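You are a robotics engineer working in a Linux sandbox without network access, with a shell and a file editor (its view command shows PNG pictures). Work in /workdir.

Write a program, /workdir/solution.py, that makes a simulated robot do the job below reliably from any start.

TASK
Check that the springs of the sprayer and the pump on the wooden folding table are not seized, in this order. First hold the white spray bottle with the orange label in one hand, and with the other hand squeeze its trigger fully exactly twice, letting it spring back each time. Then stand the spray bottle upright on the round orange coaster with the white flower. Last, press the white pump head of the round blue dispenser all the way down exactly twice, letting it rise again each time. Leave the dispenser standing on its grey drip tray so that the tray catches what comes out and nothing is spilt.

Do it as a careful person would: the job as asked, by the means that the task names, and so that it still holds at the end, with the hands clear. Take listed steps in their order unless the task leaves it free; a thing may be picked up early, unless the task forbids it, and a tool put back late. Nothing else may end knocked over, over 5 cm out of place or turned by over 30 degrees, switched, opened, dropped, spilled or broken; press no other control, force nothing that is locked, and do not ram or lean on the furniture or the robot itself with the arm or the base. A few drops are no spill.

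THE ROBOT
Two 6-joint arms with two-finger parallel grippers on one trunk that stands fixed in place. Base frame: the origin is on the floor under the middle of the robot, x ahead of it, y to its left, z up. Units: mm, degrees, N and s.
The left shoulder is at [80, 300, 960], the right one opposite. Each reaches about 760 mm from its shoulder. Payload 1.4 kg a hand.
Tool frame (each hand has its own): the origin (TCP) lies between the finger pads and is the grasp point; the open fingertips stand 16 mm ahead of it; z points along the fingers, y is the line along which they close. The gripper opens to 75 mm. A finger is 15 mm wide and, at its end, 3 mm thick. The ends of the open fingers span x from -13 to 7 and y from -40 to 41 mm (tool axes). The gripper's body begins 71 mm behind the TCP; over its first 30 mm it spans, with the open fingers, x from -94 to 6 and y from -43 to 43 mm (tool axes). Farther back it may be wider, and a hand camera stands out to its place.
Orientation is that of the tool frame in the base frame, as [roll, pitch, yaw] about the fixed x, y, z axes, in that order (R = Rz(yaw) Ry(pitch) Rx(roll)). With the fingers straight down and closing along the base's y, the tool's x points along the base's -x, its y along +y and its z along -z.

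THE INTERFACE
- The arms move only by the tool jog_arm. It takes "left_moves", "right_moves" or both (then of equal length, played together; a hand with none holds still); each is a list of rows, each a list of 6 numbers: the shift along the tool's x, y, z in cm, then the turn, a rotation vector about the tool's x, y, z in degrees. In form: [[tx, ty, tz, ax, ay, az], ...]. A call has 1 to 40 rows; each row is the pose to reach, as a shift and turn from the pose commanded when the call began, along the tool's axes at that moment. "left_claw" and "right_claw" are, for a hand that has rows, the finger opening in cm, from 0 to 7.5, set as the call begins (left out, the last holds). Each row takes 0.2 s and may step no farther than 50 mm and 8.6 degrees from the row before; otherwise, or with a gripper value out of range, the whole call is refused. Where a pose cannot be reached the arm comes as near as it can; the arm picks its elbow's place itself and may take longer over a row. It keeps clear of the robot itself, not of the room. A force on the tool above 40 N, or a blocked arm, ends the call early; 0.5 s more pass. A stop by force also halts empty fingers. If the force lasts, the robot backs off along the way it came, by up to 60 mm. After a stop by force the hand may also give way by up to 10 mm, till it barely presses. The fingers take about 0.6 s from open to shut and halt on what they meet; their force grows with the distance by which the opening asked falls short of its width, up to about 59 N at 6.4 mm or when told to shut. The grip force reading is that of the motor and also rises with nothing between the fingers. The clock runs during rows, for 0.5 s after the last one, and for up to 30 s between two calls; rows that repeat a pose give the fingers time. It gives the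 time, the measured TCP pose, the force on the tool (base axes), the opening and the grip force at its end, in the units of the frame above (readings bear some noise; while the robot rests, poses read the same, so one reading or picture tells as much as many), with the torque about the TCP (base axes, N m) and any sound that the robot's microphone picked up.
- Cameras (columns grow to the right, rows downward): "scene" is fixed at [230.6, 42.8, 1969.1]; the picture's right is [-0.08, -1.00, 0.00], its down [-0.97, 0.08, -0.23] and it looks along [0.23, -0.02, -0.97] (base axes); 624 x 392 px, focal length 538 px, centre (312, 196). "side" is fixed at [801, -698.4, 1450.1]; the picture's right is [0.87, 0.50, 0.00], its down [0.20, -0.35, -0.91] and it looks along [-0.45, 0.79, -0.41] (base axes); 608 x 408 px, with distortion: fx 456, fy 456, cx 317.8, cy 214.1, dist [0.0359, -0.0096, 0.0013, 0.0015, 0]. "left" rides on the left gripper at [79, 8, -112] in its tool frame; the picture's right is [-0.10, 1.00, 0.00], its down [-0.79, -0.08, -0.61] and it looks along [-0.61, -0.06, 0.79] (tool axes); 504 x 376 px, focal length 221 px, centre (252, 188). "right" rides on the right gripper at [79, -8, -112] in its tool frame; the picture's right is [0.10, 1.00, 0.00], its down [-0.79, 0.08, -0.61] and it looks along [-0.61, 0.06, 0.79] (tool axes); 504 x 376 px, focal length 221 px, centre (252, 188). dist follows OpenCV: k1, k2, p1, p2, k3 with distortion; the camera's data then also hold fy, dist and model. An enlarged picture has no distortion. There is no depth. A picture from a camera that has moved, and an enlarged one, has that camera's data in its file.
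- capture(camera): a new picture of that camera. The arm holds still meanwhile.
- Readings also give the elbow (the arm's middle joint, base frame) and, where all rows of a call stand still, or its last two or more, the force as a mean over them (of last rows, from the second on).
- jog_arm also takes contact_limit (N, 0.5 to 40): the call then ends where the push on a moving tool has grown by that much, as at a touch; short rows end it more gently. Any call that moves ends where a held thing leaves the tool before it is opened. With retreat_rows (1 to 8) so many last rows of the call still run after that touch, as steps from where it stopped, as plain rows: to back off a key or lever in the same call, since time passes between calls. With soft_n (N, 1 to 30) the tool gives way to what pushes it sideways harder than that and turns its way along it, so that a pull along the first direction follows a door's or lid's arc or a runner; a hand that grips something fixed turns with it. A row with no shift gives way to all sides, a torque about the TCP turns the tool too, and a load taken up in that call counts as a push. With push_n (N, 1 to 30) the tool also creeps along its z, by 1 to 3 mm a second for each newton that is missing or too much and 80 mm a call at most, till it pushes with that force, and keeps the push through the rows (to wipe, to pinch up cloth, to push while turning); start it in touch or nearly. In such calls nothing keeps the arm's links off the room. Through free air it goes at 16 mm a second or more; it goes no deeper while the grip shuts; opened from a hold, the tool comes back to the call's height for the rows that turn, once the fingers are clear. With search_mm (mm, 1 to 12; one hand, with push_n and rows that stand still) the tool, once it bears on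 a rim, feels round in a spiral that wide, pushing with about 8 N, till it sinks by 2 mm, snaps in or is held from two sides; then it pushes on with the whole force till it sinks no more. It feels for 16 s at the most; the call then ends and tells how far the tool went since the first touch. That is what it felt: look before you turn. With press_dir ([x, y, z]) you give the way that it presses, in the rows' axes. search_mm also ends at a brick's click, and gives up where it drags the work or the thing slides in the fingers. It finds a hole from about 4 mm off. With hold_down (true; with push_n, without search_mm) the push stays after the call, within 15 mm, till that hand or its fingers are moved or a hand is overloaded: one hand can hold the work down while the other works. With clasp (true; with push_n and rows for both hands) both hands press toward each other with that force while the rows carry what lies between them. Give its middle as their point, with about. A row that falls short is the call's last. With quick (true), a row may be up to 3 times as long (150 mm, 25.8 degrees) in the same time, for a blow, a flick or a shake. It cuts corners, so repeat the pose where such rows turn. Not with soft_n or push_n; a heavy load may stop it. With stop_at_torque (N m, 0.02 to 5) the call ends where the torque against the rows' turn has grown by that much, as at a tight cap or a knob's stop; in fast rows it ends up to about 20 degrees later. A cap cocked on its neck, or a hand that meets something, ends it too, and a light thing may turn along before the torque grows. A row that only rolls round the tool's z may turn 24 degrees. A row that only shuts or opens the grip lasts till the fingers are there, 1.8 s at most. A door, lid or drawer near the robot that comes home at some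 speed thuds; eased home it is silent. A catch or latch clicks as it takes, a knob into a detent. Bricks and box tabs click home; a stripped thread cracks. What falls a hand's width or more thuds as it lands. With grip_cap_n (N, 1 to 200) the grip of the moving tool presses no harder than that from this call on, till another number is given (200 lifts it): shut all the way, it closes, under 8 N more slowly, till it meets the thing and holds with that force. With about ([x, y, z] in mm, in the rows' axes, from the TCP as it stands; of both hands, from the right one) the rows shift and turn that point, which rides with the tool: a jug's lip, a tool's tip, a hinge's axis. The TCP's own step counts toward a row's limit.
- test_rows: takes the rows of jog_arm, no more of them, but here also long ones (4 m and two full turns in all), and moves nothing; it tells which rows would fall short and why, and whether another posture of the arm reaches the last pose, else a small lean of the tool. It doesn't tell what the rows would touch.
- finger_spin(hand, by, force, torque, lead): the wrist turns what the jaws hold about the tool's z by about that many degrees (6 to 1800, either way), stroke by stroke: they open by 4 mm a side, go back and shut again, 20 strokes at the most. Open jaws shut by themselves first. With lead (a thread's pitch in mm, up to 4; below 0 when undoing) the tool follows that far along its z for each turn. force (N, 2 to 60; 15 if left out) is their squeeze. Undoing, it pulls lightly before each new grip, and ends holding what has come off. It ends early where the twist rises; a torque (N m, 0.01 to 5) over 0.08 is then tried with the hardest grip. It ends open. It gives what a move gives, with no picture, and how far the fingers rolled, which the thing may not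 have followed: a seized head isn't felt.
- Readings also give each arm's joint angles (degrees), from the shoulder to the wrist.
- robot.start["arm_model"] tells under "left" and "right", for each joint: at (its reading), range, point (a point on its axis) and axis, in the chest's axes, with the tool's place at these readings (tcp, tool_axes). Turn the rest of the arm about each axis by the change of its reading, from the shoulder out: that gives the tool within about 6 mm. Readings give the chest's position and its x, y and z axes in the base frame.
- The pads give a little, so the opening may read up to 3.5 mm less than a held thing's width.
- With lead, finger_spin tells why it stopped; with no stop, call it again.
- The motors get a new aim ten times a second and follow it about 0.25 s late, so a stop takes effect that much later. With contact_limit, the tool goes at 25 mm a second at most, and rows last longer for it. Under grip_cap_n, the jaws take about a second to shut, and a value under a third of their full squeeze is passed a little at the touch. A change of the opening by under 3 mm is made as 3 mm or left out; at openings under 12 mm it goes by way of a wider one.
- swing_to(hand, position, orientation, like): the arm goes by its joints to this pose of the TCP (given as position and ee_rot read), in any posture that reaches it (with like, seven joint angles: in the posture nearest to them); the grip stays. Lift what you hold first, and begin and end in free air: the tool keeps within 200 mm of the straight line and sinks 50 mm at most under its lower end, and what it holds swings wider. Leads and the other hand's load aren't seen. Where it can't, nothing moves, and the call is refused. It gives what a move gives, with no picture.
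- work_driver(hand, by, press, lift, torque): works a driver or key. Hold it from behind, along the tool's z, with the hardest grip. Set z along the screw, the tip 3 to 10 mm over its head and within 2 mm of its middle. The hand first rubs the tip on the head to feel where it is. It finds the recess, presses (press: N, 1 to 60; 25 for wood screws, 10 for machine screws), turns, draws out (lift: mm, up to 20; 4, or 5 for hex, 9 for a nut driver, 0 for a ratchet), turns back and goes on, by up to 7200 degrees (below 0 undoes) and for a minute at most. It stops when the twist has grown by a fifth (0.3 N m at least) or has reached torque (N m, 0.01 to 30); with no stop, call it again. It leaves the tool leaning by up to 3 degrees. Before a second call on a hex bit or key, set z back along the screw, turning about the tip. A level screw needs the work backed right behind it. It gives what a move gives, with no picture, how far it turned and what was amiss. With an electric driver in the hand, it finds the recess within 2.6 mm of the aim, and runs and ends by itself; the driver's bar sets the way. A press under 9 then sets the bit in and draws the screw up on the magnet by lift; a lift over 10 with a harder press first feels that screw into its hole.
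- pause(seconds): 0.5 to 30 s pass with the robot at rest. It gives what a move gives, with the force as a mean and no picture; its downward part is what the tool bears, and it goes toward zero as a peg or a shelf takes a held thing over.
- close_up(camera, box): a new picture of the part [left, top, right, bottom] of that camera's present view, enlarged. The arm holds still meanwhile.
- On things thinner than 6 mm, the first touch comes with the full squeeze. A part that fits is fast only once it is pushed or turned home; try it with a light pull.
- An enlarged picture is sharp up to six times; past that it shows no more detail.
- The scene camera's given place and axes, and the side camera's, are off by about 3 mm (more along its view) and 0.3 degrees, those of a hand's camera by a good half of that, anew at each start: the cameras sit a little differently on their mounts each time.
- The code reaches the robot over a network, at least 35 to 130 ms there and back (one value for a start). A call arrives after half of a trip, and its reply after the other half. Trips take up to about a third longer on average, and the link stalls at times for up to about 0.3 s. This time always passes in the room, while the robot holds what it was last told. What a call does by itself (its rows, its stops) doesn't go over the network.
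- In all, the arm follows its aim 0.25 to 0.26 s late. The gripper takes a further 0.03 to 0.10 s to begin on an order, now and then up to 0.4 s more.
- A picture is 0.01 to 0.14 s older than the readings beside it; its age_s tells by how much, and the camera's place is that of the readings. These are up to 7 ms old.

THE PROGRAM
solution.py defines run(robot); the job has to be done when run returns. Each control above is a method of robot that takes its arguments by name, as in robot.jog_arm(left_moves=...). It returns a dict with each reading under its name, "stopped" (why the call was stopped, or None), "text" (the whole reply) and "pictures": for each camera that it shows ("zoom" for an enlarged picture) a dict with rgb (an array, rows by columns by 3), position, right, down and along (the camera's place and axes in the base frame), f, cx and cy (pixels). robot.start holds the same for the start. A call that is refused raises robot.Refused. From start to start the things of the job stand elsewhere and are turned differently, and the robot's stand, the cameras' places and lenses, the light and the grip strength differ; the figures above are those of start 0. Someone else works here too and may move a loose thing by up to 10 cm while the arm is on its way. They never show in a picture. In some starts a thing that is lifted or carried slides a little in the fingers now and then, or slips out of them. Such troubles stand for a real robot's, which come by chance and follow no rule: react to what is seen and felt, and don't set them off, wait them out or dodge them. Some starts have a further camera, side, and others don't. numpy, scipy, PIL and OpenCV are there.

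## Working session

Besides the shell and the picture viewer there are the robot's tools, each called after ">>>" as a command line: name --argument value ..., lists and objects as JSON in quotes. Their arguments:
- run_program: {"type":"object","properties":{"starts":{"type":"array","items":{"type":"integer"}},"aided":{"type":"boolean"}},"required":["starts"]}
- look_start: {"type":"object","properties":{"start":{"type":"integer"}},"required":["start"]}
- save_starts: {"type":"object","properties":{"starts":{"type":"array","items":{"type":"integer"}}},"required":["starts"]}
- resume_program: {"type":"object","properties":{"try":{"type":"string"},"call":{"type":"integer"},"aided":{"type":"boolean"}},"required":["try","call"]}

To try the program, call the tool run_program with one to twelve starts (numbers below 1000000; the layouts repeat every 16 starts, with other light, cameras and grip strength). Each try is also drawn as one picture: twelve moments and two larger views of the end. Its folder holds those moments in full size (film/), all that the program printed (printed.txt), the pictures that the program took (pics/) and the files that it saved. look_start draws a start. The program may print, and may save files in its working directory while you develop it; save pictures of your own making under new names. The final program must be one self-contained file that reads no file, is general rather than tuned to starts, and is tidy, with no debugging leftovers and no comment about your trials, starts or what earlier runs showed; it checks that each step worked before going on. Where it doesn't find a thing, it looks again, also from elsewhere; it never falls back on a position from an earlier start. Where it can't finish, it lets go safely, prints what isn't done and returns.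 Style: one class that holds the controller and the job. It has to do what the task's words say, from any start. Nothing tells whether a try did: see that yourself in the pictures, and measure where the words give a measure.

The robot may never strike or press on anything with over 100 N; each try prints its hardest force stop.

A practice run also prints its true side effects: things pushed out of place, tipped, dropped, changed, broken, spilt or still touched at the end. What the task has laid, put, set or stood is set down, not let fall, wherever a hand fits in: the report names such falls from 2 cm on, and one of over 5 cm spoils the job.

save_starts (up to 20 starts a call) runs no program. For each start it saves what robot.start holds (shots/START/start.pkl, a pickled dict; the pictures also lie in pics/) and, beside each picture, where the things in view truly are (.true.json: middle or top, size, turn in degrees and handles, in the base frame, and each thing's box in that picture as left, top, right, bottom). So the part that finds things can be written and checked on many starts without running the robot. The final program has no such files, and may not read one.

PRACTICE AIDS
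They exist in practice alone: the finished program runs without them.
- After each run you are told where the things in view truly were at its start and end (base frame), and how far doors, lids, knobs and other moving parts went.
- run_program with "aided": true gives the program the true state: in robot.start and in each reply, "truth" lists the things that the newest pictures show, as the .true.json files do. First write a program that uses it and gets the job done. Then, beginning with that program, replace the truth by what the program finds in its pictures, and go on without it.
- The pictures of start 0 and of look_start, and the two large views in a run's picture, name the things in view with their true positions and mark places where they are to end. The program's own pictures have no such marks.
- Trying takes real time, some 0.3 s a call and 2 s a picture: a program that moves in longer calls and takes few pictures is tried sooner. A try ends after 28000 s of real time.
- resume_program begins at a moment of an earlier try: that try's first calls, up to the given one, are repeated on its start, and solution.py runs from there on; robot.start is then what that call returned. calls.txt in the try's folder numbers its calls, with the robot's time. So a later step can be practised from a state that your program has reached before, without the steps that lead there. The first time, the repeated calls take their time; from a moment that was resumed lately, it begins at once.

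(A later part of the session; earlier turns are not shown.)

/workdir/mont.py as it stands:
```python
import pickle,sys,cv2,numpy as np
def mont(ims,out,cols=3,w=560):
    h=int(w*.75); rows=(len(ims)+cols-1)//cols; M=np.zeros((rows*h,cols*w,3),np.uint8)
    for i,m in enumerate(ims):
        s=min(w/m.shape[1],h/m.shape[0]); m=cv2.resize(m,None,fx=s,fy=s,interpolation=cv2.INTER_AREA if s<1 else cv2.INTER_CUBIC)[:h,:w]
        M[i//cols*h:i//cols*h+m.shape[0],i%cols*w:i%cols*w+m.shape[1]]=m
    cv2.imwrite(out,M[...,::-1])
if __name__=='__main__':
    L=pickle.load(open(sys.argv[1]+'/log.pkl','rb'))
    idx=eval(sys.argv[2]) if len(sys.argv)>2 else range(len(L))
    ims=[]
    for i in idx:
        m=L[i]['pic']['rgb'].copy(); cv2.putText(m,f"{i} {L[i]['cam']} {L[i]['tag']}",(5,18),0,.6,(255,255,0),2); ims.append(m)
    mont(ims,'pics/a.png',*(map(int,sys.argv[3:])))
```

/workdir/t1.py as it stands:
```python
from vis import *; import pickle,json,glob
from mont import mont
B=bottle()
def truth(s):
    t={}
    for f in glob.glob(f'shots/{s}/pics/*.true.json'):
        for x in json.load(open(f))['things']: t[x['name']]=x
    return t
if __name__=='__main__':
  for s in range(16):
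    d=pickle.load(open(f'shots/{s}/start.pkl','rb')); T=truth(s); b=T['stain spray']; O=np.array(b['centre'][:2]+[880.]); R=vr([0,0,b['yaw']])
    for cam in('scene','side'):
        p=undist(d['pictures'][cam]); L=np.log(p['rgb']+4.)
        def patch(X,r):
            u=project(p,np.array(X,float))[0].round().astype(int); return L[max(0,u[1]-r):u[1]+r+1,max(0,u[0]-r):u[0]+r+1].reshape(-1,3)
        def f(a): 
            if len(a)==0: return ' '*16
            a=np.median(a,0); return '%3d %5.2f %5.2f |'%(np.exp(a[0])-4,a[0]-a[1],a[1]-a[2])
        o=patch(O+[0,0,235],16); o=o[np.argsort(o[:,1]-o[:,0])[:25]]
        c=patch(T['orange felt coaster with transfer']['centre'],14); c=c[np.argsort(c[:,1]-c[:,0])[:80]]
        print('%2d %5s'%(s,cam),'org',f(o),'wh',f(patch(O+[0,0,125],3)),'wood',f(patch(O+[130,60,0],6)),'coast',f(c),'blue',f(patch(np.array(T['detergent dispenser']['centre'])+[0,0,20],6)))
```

```bash
cd /workdir && cat src/z_dev.py mk.sh ed.py lg.sh show.py plan.py; ls
```

```text
import pickle, traceback, sys, time
LOG = []; MOVES = []; TXT = open('dev.txt', 'w'); _fit = fit
def say(*a): print(*a, file=TXT, flush=True)
def r1(v): return np.round(np.asarray(v, float), 1).tolist()
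def fit(picture, shape, guess, ways, wide=False):
    out = _fit(picture, shape, guess, ways, wide)
    if LOG:
        rim = outline(shape, out[0], picture)
        LOG[-1]['fits'].append(dict(px=project(picture, placed(out[0], rim[0]))[0], col=rim[2], met=out[1], guess=guess, pose=out[0], ways=ways, wide=wide, kind=len(shape['parts']),
                                    cam={k: v for k, v in picture.items() if k not in ('rgb', 'maps')}))
    say('      fit#%d %s met %.2f' % (len(LOG) - 1, sys._getframe(1).f_code.co_name, out[1]), 'd', r1(out[0][0] - guess[0]), r1(turn_of(out[0][1] @ guess[1].T)), '|x| %.1f' % np.linalg.norm(out[2]))
    return out
def who():
    f = sys._getframe(2); n = []
    while f and len(n) < 4:
        if f.f_code.co_name not in ('jog', 'picture', 'run', 'move', 'glide', 'carry', 'work', 'attempt', '<genexpr>', '<listcomp>', 'g'): n.append(f.f_code.co_name)
        if f.f_code.co_name == 'run': break
        f = f.f_back
    return '<'.join(n[:2])
class Dev(Job):
    T = {}; S = {}; calls = 0
    def tell(self, reply):
        self.calls += 1
        for t in reply.get('truth', []):
            n = t['name']; v = r1(t['centre']) + [t.get('yaw'), t.get('tilt'), t.get('now')]
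            if any(k in n for k in ('spray', 'coaster', 'detergent', 'odds')) and self.T.get(n) != v:
                if 'trigger' in n or 'pump' in n:
                    if abs((self.T.get(n, [0])[-1] or 0) - (v[-1] or 0)) > 1.5: say('        TRUE', n, v[-1])
                elif n not in self.S or np.abs(np.subtract(self.S[n], v[:5])).max() > 2: say('        TRUE', n[:14], v[:5]); self.S[n] = v[:5]
                self.T[n] = v
    def jog(self, hand, command, *a, **k):
        before = (self.command[hand], self.joints[hand])
        out = super().jog(hand, command, *a, **k); s = self.state; p = self.pose(hand)
        say('%3d %5.1f %s %s' % (self.calls + 1, s['time'], hand[0].upper(), who()), r1(p[0]), 'h%.0f t%.1f' % (heading_of(p[1][:, 2]), -np.degrees(np.arcsin(p[1][2, 2]))),
            'b%.1f' % self.borne(hand), 'F', np.round(s[hand + '_force']).astype(int).tolist(), 'w', s[hand + '_gripper_width'], s[hand + '_finger_force'], out or '', s.get('sound') or '')
        MOVES.append(dict(hand=hand, who=who(), rows=np.array(command), before=before, joints=self.joints[hand], trail=self.trail[hand], load=self.load is not None, time=s['time'], F=s[hand + '_force'], stop=out))
        self.tell(s); return out
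    def picture(self, camera, *a, **k):
        p = super().picture(camera, *a, **k)
        LOG.append(dict(cam=camera, tag=who(), pic={k: v for k, v in p.items() if k != 'maps'}, fits=[], T=dict(self.T), things=dict(self.things), load=self.load,
                        poses={h: self.pose(h) for h in HOME}, read={h: self.reading(h) for h in HOME}, joints=dict(self.joints), error=dict(self.error)))
        return p
    def trigger_pull(self, *a):
        v = super().trigger_pull(*a); say('      PULL', r1(v), 'true', self.T.get('stain spray trigger', [0])[-1]); return v
    def pump_depth(self, *a):
        v = super().pump_depth(*a); say('      DEPTH', r1(v), 'true', self.T.get('detergent pump', [0])[-1], 'b%.1f' % self.borne('left'), 'most %.1f' % self.strength(self.joints['left'])); return v
class Wrap:
    def __init__(s, r): s.r = r; s.start = r.start; s.Refused = r.Refused; s.job = None
    def __getattr__(s, n):
        def g(**k):
            o = getattr(s.r, n)(**k)
            if n != 'jog_arm': s.job.tell(o)
            return o
        return g
def run(robot):
    w = Wrap(robot); w.job = j = Dev(w); j.tell(robot.start); j.calls = 0; t0 = time.process_time()
    try: j.run()
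    except Exception: say(traceback.format_exc()); print(traceback.format_exc().splitlines()[-1])
    say('cpu', time.process_time() - t0)
    pickle.dump(LOG, open('log.pkl', 'wb')); pickle.dump(MOVES, open('moves.pkl', 'wb'))
#!/bin/sh
cd /workdir
if [ "$1" = final ]; then cat src/a_vision.py src/b_job.py > solution.py; else cat src/a_vision.py src/b_job.py src/z_dev.py > solution.py; fi
cat src/a_vision.py src/b_job.py > core.py
python -c "import core"
class Ed:
    def __init__(s,f): s.f=f; s.t=open(f).read()
    def rep(s,x,y):
        assert s.t.count(x)==1,(s.t.count(x),x); s.t=s.t.replace(x,y); s.save()
    def between(s,a,b,new):
        assert s.t.count(a)==1,(s.t.count(a),a); i=s.t.index(a); k=s.t.index(b,i+1); s.t=s.t[:i]+new+s.t[k:]; s.save()
    def save(s): open(s.f,'w').write(s.t)
B=Ed('/workdir/src/b_job.py'); A=Ed('/workdir/src/a_vision.py'); Z=Ed('/workdir/src/z_dev.py')
#!/bin/sh
# lg.sh RUN PATTERN N : log from the first line matching PATTERN, N lines, short fits
cut -c1-140 runs/$1/dev.txt | grep -v '^  File\|^    [a-z~]\|^ *~\|^Traceback' | awk -v p="$2" '$0~p{f=1} f' | sed 's/  */ /g; s/<work_[a-z]*//' | head -${3:-60}
import pickle,sys,cv2,numpy as np,glob
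from mont import mont
def img(e,i,fit=True):
    m=cv2.resize(e['pic']['rgb'],None,fx=2,fy=2,interpolation=cv2.INTER_CUBIC)
    if e['fits'] and fit:
        f=e['fits'][-1]
        for u,c in zip((f['px'].clip(-999,9999)+.5)*2-.5,f['col']): cv2.circle(m,tuple(int(a*16) for a in u),24,[(255,0,255),(0,255,0),(255,255,0),(0,0,255)][c],-1,cv2.LINE_AA,4)
    if e['cam'] in('left','right'): m=m[::-1,::-1].copy()
    cv2.putText(m,f"{i} {e['cam']} {e['tag'][:28]} "+('%.2f'%e['fits'][-1]['met'] if e['fits'] else ''),(5,34),0,1.2,(255,255,0),3); return m
if __name__=='__main__':
    L=pickle.load(open(sorted(glob.glob('runs/'+sys.argv[1]))[-1]+'/log.pkl','rb'))
    idx=eval(sys.argv[2]) if len(sys.argv)>2 else range(len(L))
    mont([img(L[i],i) for i in idx],'pics/a.png',*(map(int,sys.argv[3:])))
from core import *; import pickle,time
from t1 import truth
class R: pass
def job(s):
    r=R(); r.start=pickle.load(open(f'shots/{s}/start.pkl','rb')); j=Job(r); T=truth(s)
    P=lambda n,y=None:(np.r_[T[n]['centre'][:2],880.],turn((T[n]['yaw'] if y is None else y)*UP))
    j.things=dict(bottle=P('stain spray'),dispenser=P('detergent dispenser',-90))
    try: j.things['coaster']=P('orange felt coaster with transfer')
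    except KeyError: j.things['coaster']=(np.array([450,-320,880.]),np.eye(3))
    return j
if __name__=='__main__':
  for s in range(16):
    j=job(s); t=time.time(); l=j.body_lane(j.things['bottle'])
    print(s,[j.things[n][0][:2].tolist() for n in THINGS],round(heading_of(j.things['bottle'][1][:,0])),l and (round(heading_of(l[0][1][:,2])),round(np.degrees(np.arcsin(l[0][1][2,2])))),round(time.time()-t,2))
base.py
calib.py
core.py
cov.py
ed.py
fr.npy
fr.py
kin.py
lg.sh
mk.sh
mont.py
pics
plan.py
pp.py
rect.py
runs
shots
show.py
solution.py
src
start0
summ.py
t1.py
t2.py
t3.py
t4.py
t5.py
t6.py
vis.py
```

```bash
cd /workdir && ls runs | tail -30; ./lg.sh 015_start3 '' 400 2>/dev/null | grep -v 'fit#' | head -150
```

```text
006_start2
006_start8
007_start4
008_start4
008_start8
009_start5
010_start5
011_start5
012_start1
012_start4
012_start6
012_start8
013_start4
013_start6
013_start8
014_start8
015_start0
015_start1
015_start2
015_start3
015_start8
016_start0
016_start1
017_start0
017_start1
018_start0
018_start7
019_start0
019_start7
019_start9
 TRUE stain spray [570.0, -65.0, 1015.0, -135.0, 0]
 TRUE orange felt co [565.0, -371.0, 882.0, 35.0, 0]
 TRUE detergent disp [620.0, 140.0, 980.0, 0.0, 0]
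 TRUE odds and ends [620.0, 115.0, 895.0, 90.0, 0]
 1 1.2 L [385.7, 300.0, 992.5] h158 t88.9 b0.0 F [-1, 0, -3] w 75.0 0.1 
 2 3.8 L [339.1, 338.8, 1124.7] h-0 t18.9 b-0.0 F [1, -2, 3] w 75.0 0.0 
 3 5.0 R [386.1, -298.7, 991.9] h158 t88.9 b-0.1 F [-3, 0, -4] w 75.0 0.0 
 4 7.5 R [338.2, -340.3, 1123.5] h-0 t19.3 b0.2 F [2, 2, 4] w 75.0 0.1 
 12 11.2 R fingers<grasp [338.0, -340.2, 1123.6] h-0 t19.2 b0.2 F [2, -1, 3] w 75.0 0.1 
 13 13.2 R travel<grasp [440.6, -182.1, 989.6] h45 t27.6 b0.3 F [-5, -1, -2] w 75.0 0.0 
 16 15.7 R reach_for<grasp [499.4, -132.4, 946.4] h45 t26.3 b0.2 F [-6, -2, 1] w 75.0 0.0 
 17 16.4 R reach_for<grasp [497.0, -133.0, 940.8] h45 t26.7 b-0.1 F [2, -1, 2] w 75.0 0.1 
 19 17.6 R reach_for<grasp [493.9, -133.6, 930.1] h45 t28.0 b0.0 F [7, 2, 0] w 75.0 0.0 
 20 18.3 R reach_for<grasp [496.2, -134.0, 941.3] h45 t27.3 b0.7 F [-1, 0, -3] w 75.0 0.0 
 21 20.1 R reach_for<grasp [554.3, -75.0, 940.3] h45 t25.8 b0.1 F [-6, -2, 0] w 75.0 0.2 
 22 20.9 R reach_for<grasp [553.9, -74.5, 929.2] h45 t27.0 b-0.1 F [-5, -3, 1] w 75.0 0.1 
 23 23.2 R fingers<grasp [554.1, -74.2, 930.1] h45 t27.0 b0.2 F [-1, 0, 2] w 57.0 30.3 
 25 24.5 R grasp<take_bottle [554.3, -73.0, 931.2] h45 t28.3 b5.2 F [7, 2, -9] w 57.0 30.5 
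 26 25.2 R grasp<take_bottle [548.5, -76.1, 933.0] h46 t29.8 b7.4 F [4, 2, -11] w 57.0 30.2 
 TRUE stain spray [567.0, -66.0, 1017.0, -135.0, 3]
 27 26.0 R grasp<take_bottle [552.1, -76.4, 937.3] h45 t28.8 b8.7 F [0, 1, -13] w 57.0 30.2 
 TRUE stain spray [568.0, -66.0, 1021.0, -135.0, 2]
 28 26.8 R grasp<take_bottle [555.4, -72.8, 944.0] h45 t27.3 b8.8 F [-1, -1, -11] w 57.0 30.1 
 TRUE stain spray [570.0, -65.0, 1028.0, -135.0, 1]
 30 28.2 R present_bottle [558.4, -75.1, 960.5] h54 t26.1 b7.5 F [-1, -1, -7] w 57.0 29.9 
 TRUE stain spray [567.0, -65.0, 1046.0, -125.0, 2]
 31 29.0 R present_bottle [554.5, -74.1, 936.9] h56 t28.8 b8.4 F [-8, -2, -8] w 57.0 30.0 
 TRUE stain spray [569.0, -65.0, 1021.0, -125.0, 2]
 32 29.8 R present_bottle [558.9, -75.2, 941.7] h55 t27.7 b8.2 F [1, 1, -8] w 57.0 29.9 
 TRUE stain spray [571.0, -64.0, 1026.0, -125.0, 1]
 34 31.6 L fingers [339.0, 339.0, 1124.4] h-0 t18.9 b-0.0 F [1, -1, 2] w 75.0 0.1 
 35 34.0 L travel [465.5, 21.0, 1113.3] h-35 t5.8 b-0.4 F [-6, 4, -4] w 75.0 0.1 
 37 36.0 L work_trigger [531.6, -29.4, 1100.2] h-36 t5.9 b-0.3 F [-6, 4, -2] w 75.0 0.1 
 PULL -1.4 true -0.0
 39 37.2 L work_trigger [533.3, -29.1, 1099.3] h-36 t6.0 b-0.3 F [2, -2, 3] w 75.0 0.0 
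 40 38.3 L work_trigger [563.3, -52.2, 1096.2] h-36 t6.8 b0.1 F [-8, 5, -2] w 75.0 0.0 
 TRUE stain spray [573.0, -67.0, 1026.0, -126.0, 1]
 41 39.1 L work_trigger [565.6, -52.3, 1096.4] h-35 t6.4 b0.2 F [-6, 4, -3] w 75.0 0.0 
 42 41.3 L fingers [565.6, -53.6, 1097.6] h-35 t6.2 b0.2 F [-4, 2, 0] w 50.0 38.1 
 TRUE stain spray trigger 20.0
 43 43.0 L fingers [567.9, -50.6, 1097.7] h-34 t6.2 b0.2 F [-3, 2, 0] w 75.0 0.2 
 TRUE stain spray [574.0, -70.0, 1028.0, -126.0, 1]
 TRUE stain spray trigger -0.0
 44 44.2 L work_trigger [533.4, -31.8, 1093.7] h-37 t6.5 b0.3 F [5, -3, 1] w 75.0 0.0 
 PULL -0.8 true -0.0
 46 45.3 L work_trigger [529.7, -27.6, 1096.3] h-35 t6.1 b0.1 F [-2, 3, -2] w 75.0 0.1 
 47 46.1 L work_trigger [531.2, -27.3, 1100.7] h-36 t5.9 b0.1 F [-4, 2, -1] w 75.0 0.2 
 48 46.9 L work_trigger [530.3, -29.2, 1102.2] h-36 t5.7 b0.1 F [-4, 3, 0] w 75.0 0.1 
 49 47.7 L work_trigger [531.6, -28.1, 1100.6] h-36 t5.8 b0.0 F [0, 0, 2] w 75.0 0.1 
 50 48.9 L work_trigger [562.5, -53.7, 1098.4] h-36 t6.2 b-0.0 F [-5, 4, -2] w 75.0 0.0 
 TRUE stain spray [576.0, -73.0, 1027.0, -127.0, 1]
 51 49.6 L work_trigger [565.6, -51.8, 1097.8] h-36 t6.5 b0.4 F [-7, 5, -2] w 75.0 0.0 
 52 52.0 L fingers [564.6, -54.4, 1096.7] h-35 t6.7 b0.4 F [-5, 3, 0] w 50.5 36.0 
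 TRUE stain spray trigger 20.0
 53 53.8 L fingers [569.5, -48.8, 1096.5] h-34 t6.8 b0.6 F [-4, 3, -1] w 74.5 0.1 
 TRUE stain spray trigger -0.0
 54 54.9 L work_trigger [532.9, -33.1, 1094.1] h-36 t5.8 b-0.0 F [5, -4, 1] w 74.5 0.1 
 PULL -0.7 true -0.0
 56 56.5 L work_trigger [466.8, 18.4, 1114.0] h-36 t6.0 b-0.0 F [5, -4, 0] w 74.5 0.0 
 57 58.9 L travel [336.5, 339.3, 1110.9] h0 t20.8 b0.2 F [0, -2, -4] w 74.5 0.0 
 58 62.5 R stand_bottle [518.2, -362.7, 942.8] h-8 t29.2 b7.8 F [9, 0, -9] w 57.0 29.3 
 TRUE stain spray [539.0, -366.0, 1029.0, 172.0, 2]
 60 63.9 R stand_bottle [545.9, -365.9, 949.7] h-8 t28.8 b7.5 F [-7, 1, -8] w 57.0 29.4 
 TRUE stain spray [569.0, -371.0, 1035.0, 173.0, 1]
 61 64.6 R stand_bottle [546.7, -367.3, 938.7] h-7 t30.5 b8.3 F [-10, 1, -9] w 57.0 29.7 
 TRUE stain spray [572.0, -374.0, 1024.0, 173.0, 2]
 62 65.4 R stand_bottle [548.5, -368.3, 941.3] h-8 t29.7 b8.3 F [1, -1, -9] w 57.0 29.3 
 63 66.3 R set_down<stand_bottle [548.3, -368.1, 935.2] h-7 t28.9 b7.9 F [0, 0, -3] w 57.0 29.0 
 TRUE stain spray [571.0, -375.0, 1020.0, 173.0, 1]
 64 67.3 R set_down<stand_bottle [548.2, -366.9, 934.1] h-7 t29.1 b4.9 F [-1, -1, -5] w 57.0 29.9 
 65 68.3 R set_down<stand_bottle [547.7, -367.1, 933.1] h-8 t29.3 b2.3 F [-7, 1, -3] w 57.0 29.2 
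 66 69.0 R set_down<stand_bottle [547.2, -368.5, 932.6] h-8 t29.4 b0.0 F [-1, 0, 2] w 57.0 29.4 
 67 69.8 R set_down<stand_bottle [547.1, -368.7, 932.9] h-8 t29.4 b0.0 F [-2, 2, 0] w 57.0 29.7 
 68 71.5 R fingers<set_down [548.4, -369.2, 935.1] h-8 t28.9 b-0.3 F [-2, 0, 0] w 75.0 0.1 
 TRUE stain spray [570.0, -372.0, 1020.0, 171.0, 0]
 69 73.1 R withdraw<set_down [453.6, -355.9, 931.9] h-8 t29.6 b0.1 F [6, -1, -1] w 75.0 0.1 
 70 74.9 R travel<stand_bottle [339.1, -339.5, 1122.2] h-0 t19.7 b0.1 F [0, 1, -4] w 75.0 0.0 
 74 79.8 L fingers [335.8, 339.4, 1112.2] h0 t20.7 b0.3 F [0, 0, 0] w 0.0 5.0 
 75 82.6 L travel [544.3, 265.5, 1111.0] h-60 t24.9 b-0.0 F [0, 0, -1] w 0.0 5.0 
 78 84.6 L reach_for [580.6, 194.3, 1109.5] h-61 t22.0 b0.1 F [-9, -1, -5] w 0.0 4.8 
 80 85.8 L reach_for [584.3, 197.9, 1111.7] h-60 t21.9 b-0.1 F [-2, -1, -4] w 0.0 4.5 
 81 86.5 L reach_for [581.5, 197.9, 1112.0] h-60 t22.1 b0.1 F [10, 1, 4] w 0.0 5.2 
 82 87.9 L reach_for [609.1, 149.4, 1118.0] h-60 t21.3 b-0.6 F [-12, 0, -7] w 0.0 5.2 
 83 88.8 L reach_for [607.3, 150.2, 1110.6] h-60 t22.5 b0.2 F [4, 1, 2] w 0.0 5.1 
 84 89.6 L reach_for [611.8, 149.7, 1105.2] h-60 t22.2 b-0.1 F [4, 0, 2] w 0.0 4.4 
 85 90.4 L reach_for [608.6, 149.0, 1111.1] h-60 t22.2 b0.3 F [-7, 0, -4] w 0.0 4.6 
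 DEPTH 0.6 true -0.0 b0.3 most 26.7
 87 91.5 L work_pump [611.5, 150.2, 1116.0] h-60 t21.6 b0.2 F [10, 0, 5] w 0.0 4.3 
 88 92.3 L work_pump [608.6, 148.3, 1108.0] h-60 t22.2 b-0.1 F [10, 0, 4] w 0.0 4.8 
 89 93.0 L work_pump [608.2, 149.4, 1113.1] h-60 t21.8 b-0.2 F [3, -1, 2] w 0.0 4.5 
 90 94.2 L work_pump [611.1, 149.8, 1089.7] h-60 t22.2 b-4.1 F [10, 1, 7] w 0.0 4.7 
 TRUE detergent pump 4.9
 DEPTH 6.2 true 4.9 b-4.1 most 25.9
 92 95.4 L work_pump [611.8, 149.8, 1084.5] h-60 t22.2 b-7.9 F [7, 0, 11] w 0.0 5.0 
 TRUE detergent pump 9.4
 DEPTH 10.4 true 9.4 b-7.9 most 25.8
 94 96.7 L work_pump [612.3, 150.0, 1079.1] h-60 t22.0 b-12.3 F [6, -2, 13] w 0.0 4.4 
 TRUE detergent pump 14.1
 DEPTH 14.9 true 14.1 b-12.3 most 25.7
 96 97.9 L work_pump [608.5, 150.8, 1076.6] h-60 t22.5 b-15.5 F [-2, 0, 13] w 0.0 4.7 
 TRUE detergent pump 17.6
 DEPTH 18.4 true 17.6 b-15.5 most 26.2
 98 100.1 L work_pump [607.7, 149.3, 1113.6] h-60 t21.8 b-0.3 F [-10, 0, -6] w 0.0 5.0 
 TRUE detergent pump -0.0
 DEPTH 0.9 true -0.0 b-0.3 most 26.7
100 101.2 L work_pump [609.7, 149.9, 1113.9] h-60 t22.0 b-0.0 F [5, 2, 3] w 0.0 5.1 
101 102.2 L work_pump [609.8, 150.0, 1090.4] h-60 t22.4 b-3.7 F [-1, 0, 3] w 0.0 4.6 
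 TRUE detergent pump 4.5
 DEPTH 5.5 true 4.5 b-3.7 most 26.1
103 103.4 L work_pump [610.8, 151.2, 1085.3] h-60 t22.3 b-7.8 F [1, 0, 8] w 0.0 4.6 
 TRUE detergent pump 8.9
 DEPTH 9.8 true 8.9 b-7.8 most 26.0
105 104.7 L work_pump [610.3, 149.0, 1079.5] h-60 t22.0 b-12.6 F [-3, -1, 10] w 0.0 5.1 
 TRUE detergent pump 13.9
 DEPTH 14.7 true 14.0 b-12.6 most 25.8
107 106.0 L work_pump [609.4, 150.4, 1076.3] h-60 t22.4 b-15.7 F [-1, 0, 15] w 0.0 4.5 
 TRUE detergent pump 18.0
 DEPTH 16.0 true 18.0 b-15.7 most 26.1
109 107.2 L work_pump [609.6, 150.8, 1074.7] h-60 t22.6 b-19.6 F [0, 0, 18] w 0.0 4.9 
 DEPTH 18.9 true 18.0 b-19.6 most 26.1
111 109.7 L work_pump [609.4, 149.5, 1119.3] h-60 t21.3 b-0.4 F [-9, 0, -4] w 0.0 4.9 
 TRUE detergent pump -0.0
 DEPTH 0.8 true -0.0 b-0.4 most 26.6
113 111.5 L work_pump [542.1, 266.9, 1094.0] h-60 t26.1 b0.6 F [-2, -2, -3] w 0.0 4.7 
114 114.1 L travel [341.6, 341.2, 1131.3] h0 t17.5 b-0.8 F [1, -1, 2] w 0.0 5.3 
cpu 11.748199989
```

```bash
cd /workdir && python - <<'E'
import pickle
for r in ('013_start6','014_start8','013_start4'):
    L=pickle.load(open(f'runs/{r}/log.pkl','rb'))
    print(r,[(i,e['tag'][:14],e['T'].get('stain spray trigger',[0])[-1]) for i,e in enumerate(L) if e['cam']=='left'])
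E
./lg.sh 013_start6 'PULL' 40
```

```text
013_start6 [(13, 'sight<work_tri', -0.0), (14, 'sight<trigger_', -0.0), (15, 'sight<trigger_', -0.0), (16, 'sight<trigger_', -0.0), (22, 'sight<reach_fo', -0.0), (23, 'sight<reach_fo', -0.0), (24, 'sight<pump_dep', -0.0), (25, 'sight<pump_dep', -0.0), (26, 'sight<pump_dep', -0.0), (27, 'sight<pump_dep', -0.0), (28, 'sight<pump_dep', -0.0), (29, 'sight<pump_dep', -0.0), (30, 'sight<pump_dep', -0.0), (31, 'sight<pump_dep', -0.0), (32, 'sight<pump_dep', -0.0), (33, 'sight<pump_dep', -0.0), (34, 'sight<pump_dep', -0.0)]
 PULL -0.3 true -0.0
 37 39.3 L work_trigger [548.6, -63.9, 1099.0] h-16 t6.4 b-0.2 F [-4, 4, -1] w 75.1 0.0 
 38 40.5 L work_trigger [587.9, -75.5, 1097.9] h-16 t6.4 b-0.5 F [-7, 6, -1] w 75.1 0.0 
 39 43.2 L fingers [588.6, -73.2, 1093.6] h-16 t7.6 b0.5 F [-5, 4, 0] w 42.2 36.0 
 TRUE stain spray [603.0, -72.0, 1032.0, 74.0, 3]
 TRUE stain spray trigger 20.0
 40 45.0 L fingers [588.2, -76.4, 1096.1] h-17 t7.0 b0.1 F [-2, 1, 0] w 75.1 0.0 
 TRUE stain spray trigger -0.0
 41 46.1 L work_trigger [550.1, -66.1, 1094.1] h-15 t6.7 b0.0 F [7, -5, 2] w 75.1 0.1 
 fit#15 sight met 0.85 d [3.8, -6.7, 2.0] [-1.5, -0.1, 0.2] |x| 2.4
 fit#15 trigger_pull met 0.35 d [-13.1, -45.6, -14.7] [-10.9, 3.1, 0.1] |x| 1.1
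 PULL -1.4 true -0.0
 43 47.2 L work_trigger [547.6, -63.7, 1098.0] h-16 t6.6 b0.0 F [2, -2, -3] w 75.1 0.1 
 44 48.4 L work_trigger [585.2, -72.5, 1108.8] h-16 t6.0 b0.1 F [-8, 5, -3] w 75.1 0.0 
 45 49.2 L work_trigger [589.9, -75.9, 1103.3] h-16 t5.9 b-0.1 F [2, -3, 2] w 75.1 0.1 
 46 50.0 L work_trigger [590.0, -74.2, 1098.3] h-16 t6.5 b-0.1 F [1, -2, 1] w 75.1 0.0 
 47 52.4 L fingers [591.4, -70.6, 1096.7] h-15 t6.8 b0.1 F [2, -1, 1] w 48.8 31.1 
 TRUE stain spray trigger 20.0
 48 54.1 L fingers [590.6, -73.3, 1096.0] h-16 t6.8 b0.0 F [3, -2, 2] w 74.7 0.0 
 TRUE stain spray [605.0, -69.0, 1032.0, 74.0, 6]
 TRUE stain spray trigger -0.0
 49 55.3 L work_trigger [548.4, -64.8, 1091.7] h-16 t7.2 b0.1 F [6, -4, 2] w 74.7 0.1 
 fit#16 sight met 0.79 d [4.4, -4.2, 0.7] [-2.0, 0.1, 0.6] |x| 3.2
 fit#16 trigger_pull met 0.32 d [-14.3, -49.8, -16.0] [-12.0, 3.4, 0.1] |x| 1.2
 PULL -2.4 true -0.0
 51 56.8 L work_trigger [472.3, -40.6, 1116.7] h-16 t6.1 b-0.2 F [5, -5, 2] w 74.7 0.1 
 52 59.6 L travel [336.9, 339.1, 1111.7] h0 t20.6 b-0.2 F [1, -1, -4] w 74.7 0.0 
 53 63.6 R stand_bottle [515.3, -243.9, 952.3] h6 t28.3 b7.9 F [6, 1, -6] w 56.6 34.9 
 TRUE stain spray [531.0, -244.0, 1027.0, 6.0, 6]
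 fit#17 look_in_hand met 0.77 d [-2.0, -0.0, -0.0] [-0.3, 2.4, -0.2] |x| 0.7
 fit#17 sight met 0.59 d [8.3, -1.8, 2.5] [0.6, -1.0, -0.4] |x| 0.8
 fit#17 sight met 0.56 d [0.4, 0.1, -0.1] [0.0, -0.0, 0.0] |x| 0.2
 55 65.0 R stand_bottle [539.0, -242.4, 956.0] h6 t24.8 b7.5 F [-6, 0, -8] w 56.6 34.5 
 TRUE stain spray [556.0, -248.0, 1034.0, 6.0, 1]
 56 65.7 R stand_bottle [543.1, -244.5, 949.4] h6 t25.9 b7.6 F [-5, 0, -8] w 56.6 34.8 
 TRUE stain spray [561.0, -249.0, 1028.0, 5.0, 2]
 57 66.7 R set_down<stand_bottle [543.2, -243.0, 942.4] h6 t25.3 b7.7 F [1, 0, -4] w 56.6 34.7 
 TRUE stain spray [561.0, -249.0, 1021.0, 5.0, 2]
 58 67.7 R set_down<stand_bottle [543.0, -245.1, 940.9] h6 t25.0 b4.4 F [3, 1, -2] w 56.6 35.0 
 59 68.4 R set_down<stand_bottle [542.6, -244.8, 939.7] h6 t25.2 b1.9 F [-2, -1, -2] w 56.6 34.9 Traceback (most recent call last):
  File "<stdin>", line 3, in <module>
FileNotFoundError: [Errno 2] No such file or directory: 'runs/014_start8/log.pkl'
```

```bash
cd /workdir && python - <<'E'
import pickle,glob
for r in sorted(glob.glob('runs/01[0-5]*/log.pkl')):
    L=pickle.load(open(r,'rb'))
    print(r,[(i,e['tag'][:14],e['T'].get('stain spray trigger',[0])[-1]) for i,e in enumerate(L) if e['cam']=='left' and 'pump' not in e['tag']][:9])
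E
python show.py '013_start6' '[13,14,15,16]' 2 700
```

```text
runs/010_start5/log.pkl []
runs/011_start5/log.pkl []
runs/012_start1/log.pkl []
runs/012_start4/log.pkl [(13, 'sight<reach_fo', -0.0), (14, 'sight<reach_fo', -0.0), (15, 'sight<trigger_', -0.0), (16, 'sight<trigger_', 20.0)]
runs/012_start6/log.pkl [(13, 'sight<reach_fo', -0.0), (14, 'sight<reach_fo', -0.0), (15, 'sight<trigger_', -0.0)]
runs/012_start8/log.pkl []
runs/013_start4/log.pkl [(13, 'sight<work_tri', -0.0), (14, 'sight<trigger_', -0.0), (15, 'sight<trigger_', -0.0), (16, 'sight<trigger_', -0.0), (22, 'sight<reach_fo', -0.0), (23, 'sight<reach_fo', -0.0)]
runs/013_start6/log.pkl [(13, 'sight<work_tri', -0.0), (14, 'sight<trigger_', -0.0), (15, 'sight<trigger_', -0.0), (16, 'sight<trigger_', -0.0), (22, 'sight<reach_fo', -0.0), (23, 'sight<reach_fo', -0.0)]
runs/013_start8/log.pkl [(18, 'sight<work_tri', -0.0), (19, 'sight<trigger_', -0.0), (20, 'sight<trigger_', -0.0), (21, 'sight<trigger_', -0.0), (27, 'sight<reach_fo', -0.0), (28, 'sight<reach_fo', -0.0)]
runs/015_start0/log.pkl [(13, 'sight<work_tri', -0.0), (14, 'sight<trigger_', -0.0), (15, 'sight<trigger_', -0.0), (16, 'sight<trigger_', -0.0)]
runs/015_start1/log.pkl [(18, 'sight<work_tri', -0.0), (19, 'sight<trigger_', -0.0), (20, 'sight<trigger_', -0.0), (21, 'sight<trigger_', -0.0), (27, 'sight<reach_fo', -0.0), (28, 'sight<reach_fo', -0.0)]
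runs/015_start2/log.pkl []
runs/015_start3/log.pkl [(13, 'sight<work_tri', -0.0), (14, 'sight<trigger_', -0.0), (15, 'sight<trigger_', -0.0), (16, 'sight<trigger_', -0.0), (22, 'sight<reach_fo', -0.0), (23, 'sight<reach_fo', -0.0)]
runs/015_start8/log.pkl []
```

View /workdir/pics/a.png

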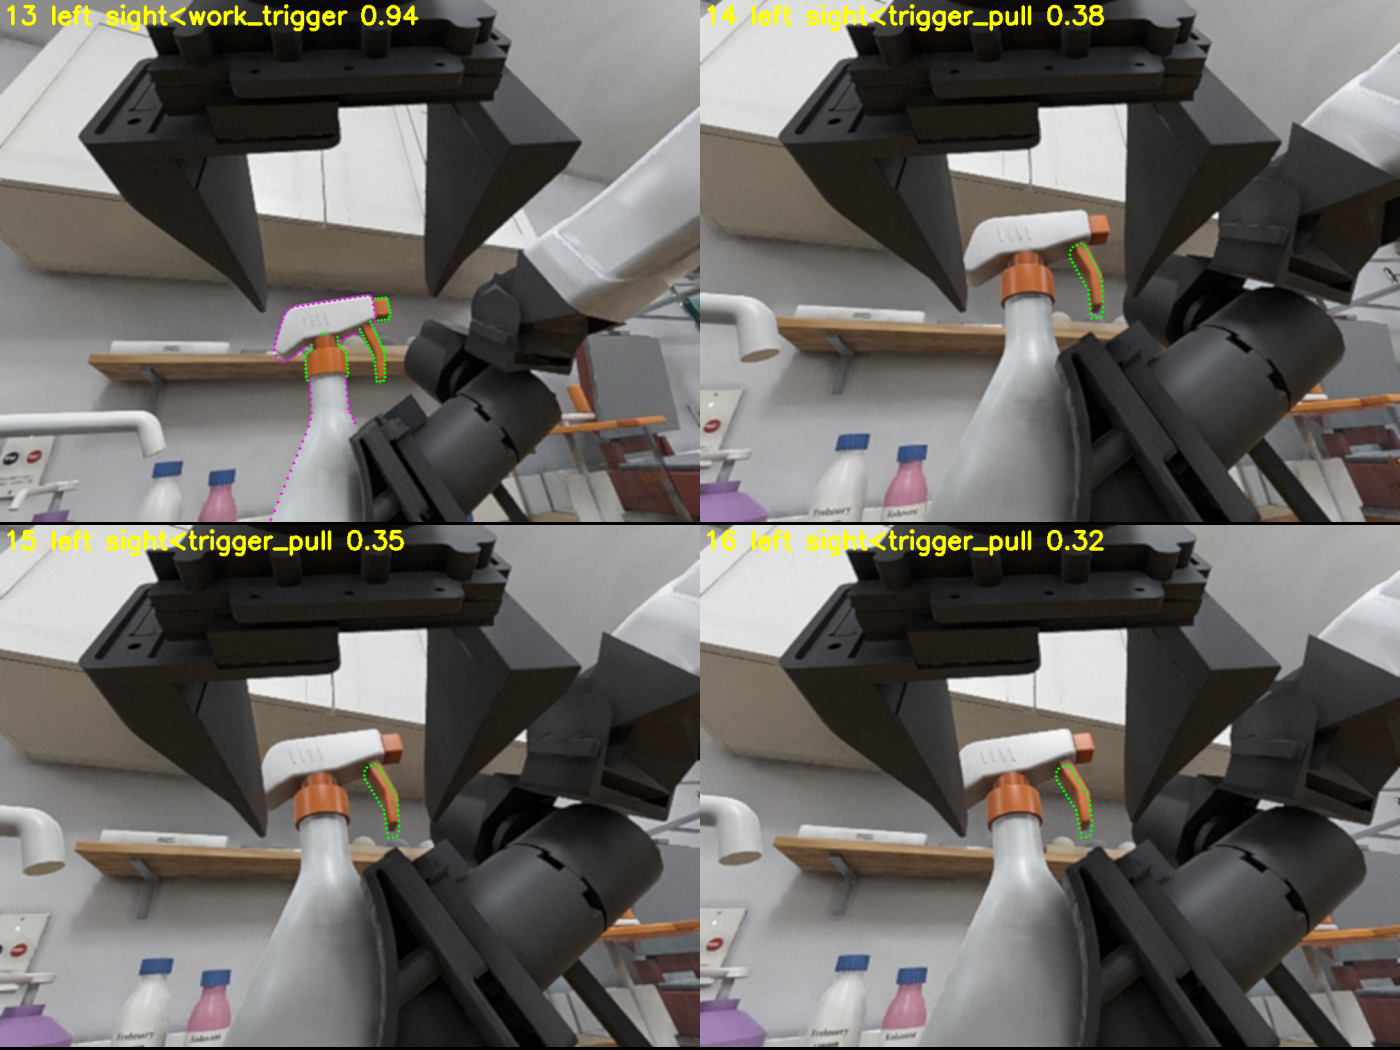

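```bash
cd /workdir && ls runs/019_start0 runs/019_start0/* | head -30; f=$(find runs/019_start0 -name '*.py' | head -1); echo $f; [ -n "$f" ] && sed -n '/def myrun/,$p' $f; ./lg.sh 019_start0 DEPTH 24; python - <<'E'
import json,glob
t=json.load(open('shots/0/pics/000_scene.true.json')) if glob.glob('shots/0/pics/000_scene.true.json') else None
print(glob.glob('shots/0/pics/*'))
for e in (t if isinstance(t,list) else t.get('things',[])): print({k:e[k] for k in e if k in('name','centre','top','size','yaw')})
E
```

```text
runs/019_start0/calls.txt
runs/019_start0/dev.txt
runs/019_start0/film.png
runs/019_start0/log.pkl
runs/019_start0/moves.pkl
runs/019_start0/printed.txt
runs/019_start0/solution.py

runs/019_start0:
calls.txt
dev.txt
film
film.png
log.pkl
moves.pkl
pics
printed.txt
solution.py

runs/019_start0/film:
00_0s.png
01_8s.png
02_8s.png
03_19s.png
04_25s.png
05_30s.png
06_37s.png
07_44s.png
08_49s.png
09_60s.png
runs/019_start0/solution.py
def myrun(j):
    h = 'left'
    for hand in HOME:
        j.move(hand, shifted(j.pose(hand), (-10, 0, 110)), speed=40); j.move(hand, HOME[hand], speed=45)
    pose = j.find('dispenser')
    j.things['bottle'] = (np.array([500., -400, 880]), np.eye(3))
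    lane = j.pump_lane(pose)
    var = 'off' if pose[0][1] > 222 else 'pull' if pose[0][0] < 548 else 'quick'
    print(var)
    back = -pose[1][:, 0]
    if var == 'off': lane = [shifted(p, 11 * back) for p in lane]
    j.fingers(h, 0); j.travel(h, lane[0]); j.sight(h, DISPENSER, pose, True)
    j.move(h, lane[1], speed=15); j.sight(h, DISPENSER, pose); j.creep(h, lane[1], lane[2]); j.pump_depth(pose); j.move(h, lane[2], 3)
    pts = placed(pose, [(60, -70, 0), (170, 70, 0)])
    for k in range(6):
        j.move(h, shifted(lane[2], -13 * UP), speed=4, force=0)
        if var == 'quick':
            q = j.inverse(h, shifted(j.pose(h), -16 * UP - j.error[h][6:]), j.joints[h])[0] - j.error[h][:6]
            c = j.command[h] + q - j.joints[h] - 19 * j.give(h, q)
            j.jog(h, list(np.linspace(j.command[h], c, 3)[1:]) + [c], quick=True)
        else:
            j.move(h, shifted(lane[2], -28 * UP + (8 * back if var == 'pull' else 0)), speed=60, force=-18)
        j.fingers(h, None); j.picture('left'); j.picture('scene', pts); say('   PUMP', j.T['detergent pump'], j.T['detergent dispenser'])
        j.move(h, lane[2], force=0); j.move(h, lane[2], 3)
    j.move(h, lane[1])
Dev.run = myrun
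 DEPTH 1.5 true -0.0 b-0.4 most 26.4
 18 22.2 L myrun [559.2, 219.1, 1110.8] h-45 t22.3 b-0.0 F [4, 1, 2] w 0.0 41.0 
 19 23.6 L myrun [558.8, 221.1, 1098.8] h-45 t22.1 b0.2 F [3, 0, 0] w 0.0 41.8 
 20 24.7 L myrun [549.9, 220.7, 1068.0] h-46 t24.6 b-17.2 F [1, 0, 19] w 0.0 41.3 
 TRUE detergent pump 18.0
 21 26.3 L fingers<myrun [549.8, 219.8, 1068.0] h-46 t24.5 b-17.4 F [0, 0, 18] w 0.0 41.5 
 PUMP [570.0, 189.0, 1058.0, None, None, 18.0] [570.0, 212.0, 980.0, 0.0, 0, None]
 24 28.3 L myrun [555.8, 218.5, 1113.6] h-46 t21.5 b-0.4 F [3, 0, 3] w 0.0 41.5 
 TRUE detergent pump -0.0
 25 29.1 L myrun [557.9, 220.3, 1108.9] h-45 t22.5 b-0.1 F [-5, 0, -3] w 0.0 40.9 
 26 29.9 L myrun [559.3, 218.4, 1115.1] h-45 t21.6 b-0.3 F [-5, 0, -4] w 0.0 41.0 
 27 30.6 L myrun [557.8, 218.5, 1112.9] h-45 t21.8 b-0.6 F [5, 1, 2] w 0.0 41.2 
 28 32.0 L myrun [557.3, 218.6, 1101.2] h-45 t21.9 b0.2 F [3, 0, 3] w 0.0 41.6 
 29 33.1 L myrun [541.3, 216.3, 1070.3] h-47 t24.8 b-16.9 F [-2, 0, 17] w 0.0 41.8 
 TRUE detergent pump 18.0
 30 34.7 L fingers<myrun [541.3, 216.3, 1070.2] h-47 t24.8 b-17.0 F [-2, -1, 17] w 0.0 41.2 
 PUMP [570.0, 189.0, 1058.0, None, None, 18.0] [570.0, 212.0, 980.0, 0.0, 0, None]
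 33 36.7 L myrun [557.3, 218.9, 1110.9] h-45 t22.1 b0.2 F [1, -1, 2] w 0.0 41.3 
 TRUE detergent pump -0.0
 34 37.5 L myrun [558.5, 219.5, 1111.9] h-45 t22.0 b0.2 F [6, 0, 3] w 0.0 41.7 
 35 38.9 L myrun [558.5, 219.6, 1098.7] h-45 t21.9 b-0.3 F [6, 1, 3] w 0.0 41.0 
 36 40.0 L myrun [548.1, 219.1, 1069.0] h-45 t25.0 b-16.9 F [0, 1, 17] w 0.0 41.5 
 TRUE detergent pump 18.0
 37 41.6 L fingers<myrun [548.1, 219.1, 1068.9] h-45 t25.0 b-16.9 F [-1, 0, 17] w 0.0 41.3 
['shots/0/pics/000_scene.png', 'shots/0/pics/000_left.json', 'shots/0/pics/000_left.png', 'shots/0/pics/000_side.true.json', 'shots/0/pics/000_scene.json', 'shots/0/pics/000_scene.true.json', 'shots/0/pics/000_right.true.json', 'shots/0/pics/000_right.png', 'shots/0/pics/000_left.true.json', 'shots/0/pics/000_side.json', 'shots/0/pics/000_right.json', 'shots/0/pics/000_side.png']
{'name': 'stain spray', 'centre': [613.0, -52.0, 1015.0], 'size': [111.0, 58.0, 270.0], 'yaw': 73.0}
{'name': 'stain spray trigger', 'centre': [602.0, -87.0, 1105.0]}
{'name': 'orange felt coaster with transfer', 'centre': [433.0, -88.0, 882.0], 'size': [96.0, 96.0, 5.0], 'yaw': -79.0}
{'name': 'detergent pump', 'centre': [570.0, 189.0, 1076.0]}
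{'name': 'odds and ends tray', 'centre': [570.0, 187.0, 895.0], 'size': [180.0, 120.0, 30.0], 'yaw': 90.0}
{'name': 'detergent dispenser', 'centre': [570.0, 212.0, 980.0], 'size': [124.0, 124.0, 140.0], 'yaw': 0.0}
{'name': 'blue washcloth', 'centre': [493.0, -552.0, 883.0]}
{'name': 'stain kit drawer', 'centre': [597.0, 410.0, 750.0]}
{'name': 'kitchen scale tare button', 'centre': [664.0, -273.0, 899.0]}
{'name': 'spare pacs drawer', 'centre': [597.0, -470.0, 750.0]}
{'name': 'stain brush', 'centre': [670.0, 352.0, 897.0], 'size': [95.0, 36.0, 34.0], 'yaw': -80.0}
{'name': 'sponge', 'centre': [670.0, 482.0, 896.0]}
{'name': 'sock drawer', 'centre': [597.0, -30.0, 750.0]}
```

```bash
cd /workdir && python plan.py; ./lg.sh 015_start8 'reach_for' 30 | grep -v fit#; grep fit# runs/015_start3/dev.txt | grep -n measure | tail -5
```

```text
0 [[613.0, -52.0], [433.0, -88.0], [570.0, 212.0]] 73 (73, -27) 0.01
1 [[634.0, -95.0], [491.0, -368.0], [620.0, 167.0]] 94 None 0.03
2 [[637.0, -140.0], [627.0, -390.0], [670.0, 124.0]] 51 (51, -27) 0.01
3 [[570.0, -65.0], [565.0, -371.0], [620.0, 140.0]] -135 (45, -27) 0.01
4 [[535.0, -32.0], [525.0, -232.0], [620.0, 228.0]] -141 (39, -27) 0.01
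5 [[537.0, 22.0], [457.0, -80.0], [559.0, 200.0]] 6 (6, -23) 0.01
6 [[610.0, -32.0], [554.0, -250.0], [563.0, 150.0]] 7 (7, -27) 0.01
7 [[508.0, -79.0], [444.0, -324.0], [537.0, 200.0]] 3 (3, -27) 0.01
8 [[638.0, 5.0], [585.0, -251.0], [720.0, 240.0]] 135 None 0.02
9 [[532.0, -30.0], [449.0, -251.0], [570.0, 232.0]] -23 (-23, -27) 0.01
10 [[601.0, -11.0], [503.0, -258.0], [579.0, 200.0]] 103 None 0.02
11 [[514.0, -21.0], [596.0, -272.0], [620.0, 240.0]] 170 (-10, -27) 0.01
12 [[588.0, -157.0], [495.0, -294.0], [588.0, 150.0]] 76 None 0.02
13 [[654.0, -33.0], [520.0, -262.0], [670.0, 172.0]] 23 (23, -27) 0.01
14 [[489.0, -67.0], [473.0, -247.0], [576.0, 150.0]] -47 None 0.02
15 [[597.0, -86.0], [559.0, -247.0], [590.0, 150.0]] -133 (47, -27) 0.01
 15 16.5 R reach_for<grasp [595.3, -35.0, 1078.4] h44 t9.8 b0.0 F [-10, -3, -2] w 50.0 0.1 
 16 17.3 R reach_for<grasp [595.7, -33.8, 1073.8] h44 t10.0 b0.1 F [-6, -3, 0] w 50.0 0.0 
 18 18.5 R reach_for<grasp [596.1, -35.4, 1071.6] h44 t10.2 b0.1 F [-2, 0, -2] w 50.0 0.0 
 19 19.2 R reach_for<grasp [595.3, -33.8, 1071.6] h44 t10.3 b0.2 F [-2, 0, -1] w 50.0 0.0 
 20 20.6 R reach_for<grasp [628.8, -0.7, 1075.8] h44 t9.3 b-0.5 F [-8, -3, -1] w 50.0 0.1 
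 21 21.4 R reach_for<grasp [631.9, 1.7, 1071.9] h44 t10.0 b-0.4 F [-7, -4, -2] w 50.0 0.0 
 22 23.7 R fingers<grasp [631.7, 1.9, 1071.6] h44 t10.1 b-0.3 F [-6, -2, 0] w 32.6 31.7 
 24 25.3 R grasp<turn_bottle [630.3, 0.7, 1073.0] h44 t11.9 b5.2 F [-10, -4, -9] w 32.6 31.2 
 25 26.0 R grasp<turn_bottle [629.8, 0.1, 1075.3] h44 t12.7 b6.8 F [-9, -4, -11] w 32.6 31.1 
 TRUE stain spray [633.0, 5.0, 1017.0, 135.0, 1]
 26 26.8 R grasp<turn_bottle [631.7, 1.6, 1081.9] h44 t11.2 b7.3 F [-1, -1, -8] w 32.6 31.2 
 TRUE stain spray [637.0, 7.0, 1023.0, 135.0, 1]
 27 27.5 R grasp<turn_bottle [633.6, 1.8, 1087.8] h44 t10.3 b7.3 F [-10, -4, -11] w 32.6 31.3 
 TRUE stain spray [639.0, 8.0, 1029.0, 135.0, 1]
RuntimeError: the right hand cannot reach where it has to go

cpu 4.429881739000001
5:      fit#7 measure met 0.96 d [-0.0, -0.0, 0.0] [0.0, 0.0, -0.0] |x| 0.0
34:      fit#18 measure met 0.86 d [4.4, 0.0, 0.0] [0.0, 0.0, -0.1] |x| 0.6
35:      fit#19 measure met 0.88 d [0.4, -0.0, 0.0] [0.0, 0.0, 0.0] |x| 0.0
36:      fit#20 measure met 0.81 d [0.0, 0.0, 0.0] [0.0, 0.0, 0.0] |x| 0.0
37:      fit#21 measure met 0.80 d [0.0, -0.0, 0.0] [0.0, 0.0, -0.0] |x| 0.0
```

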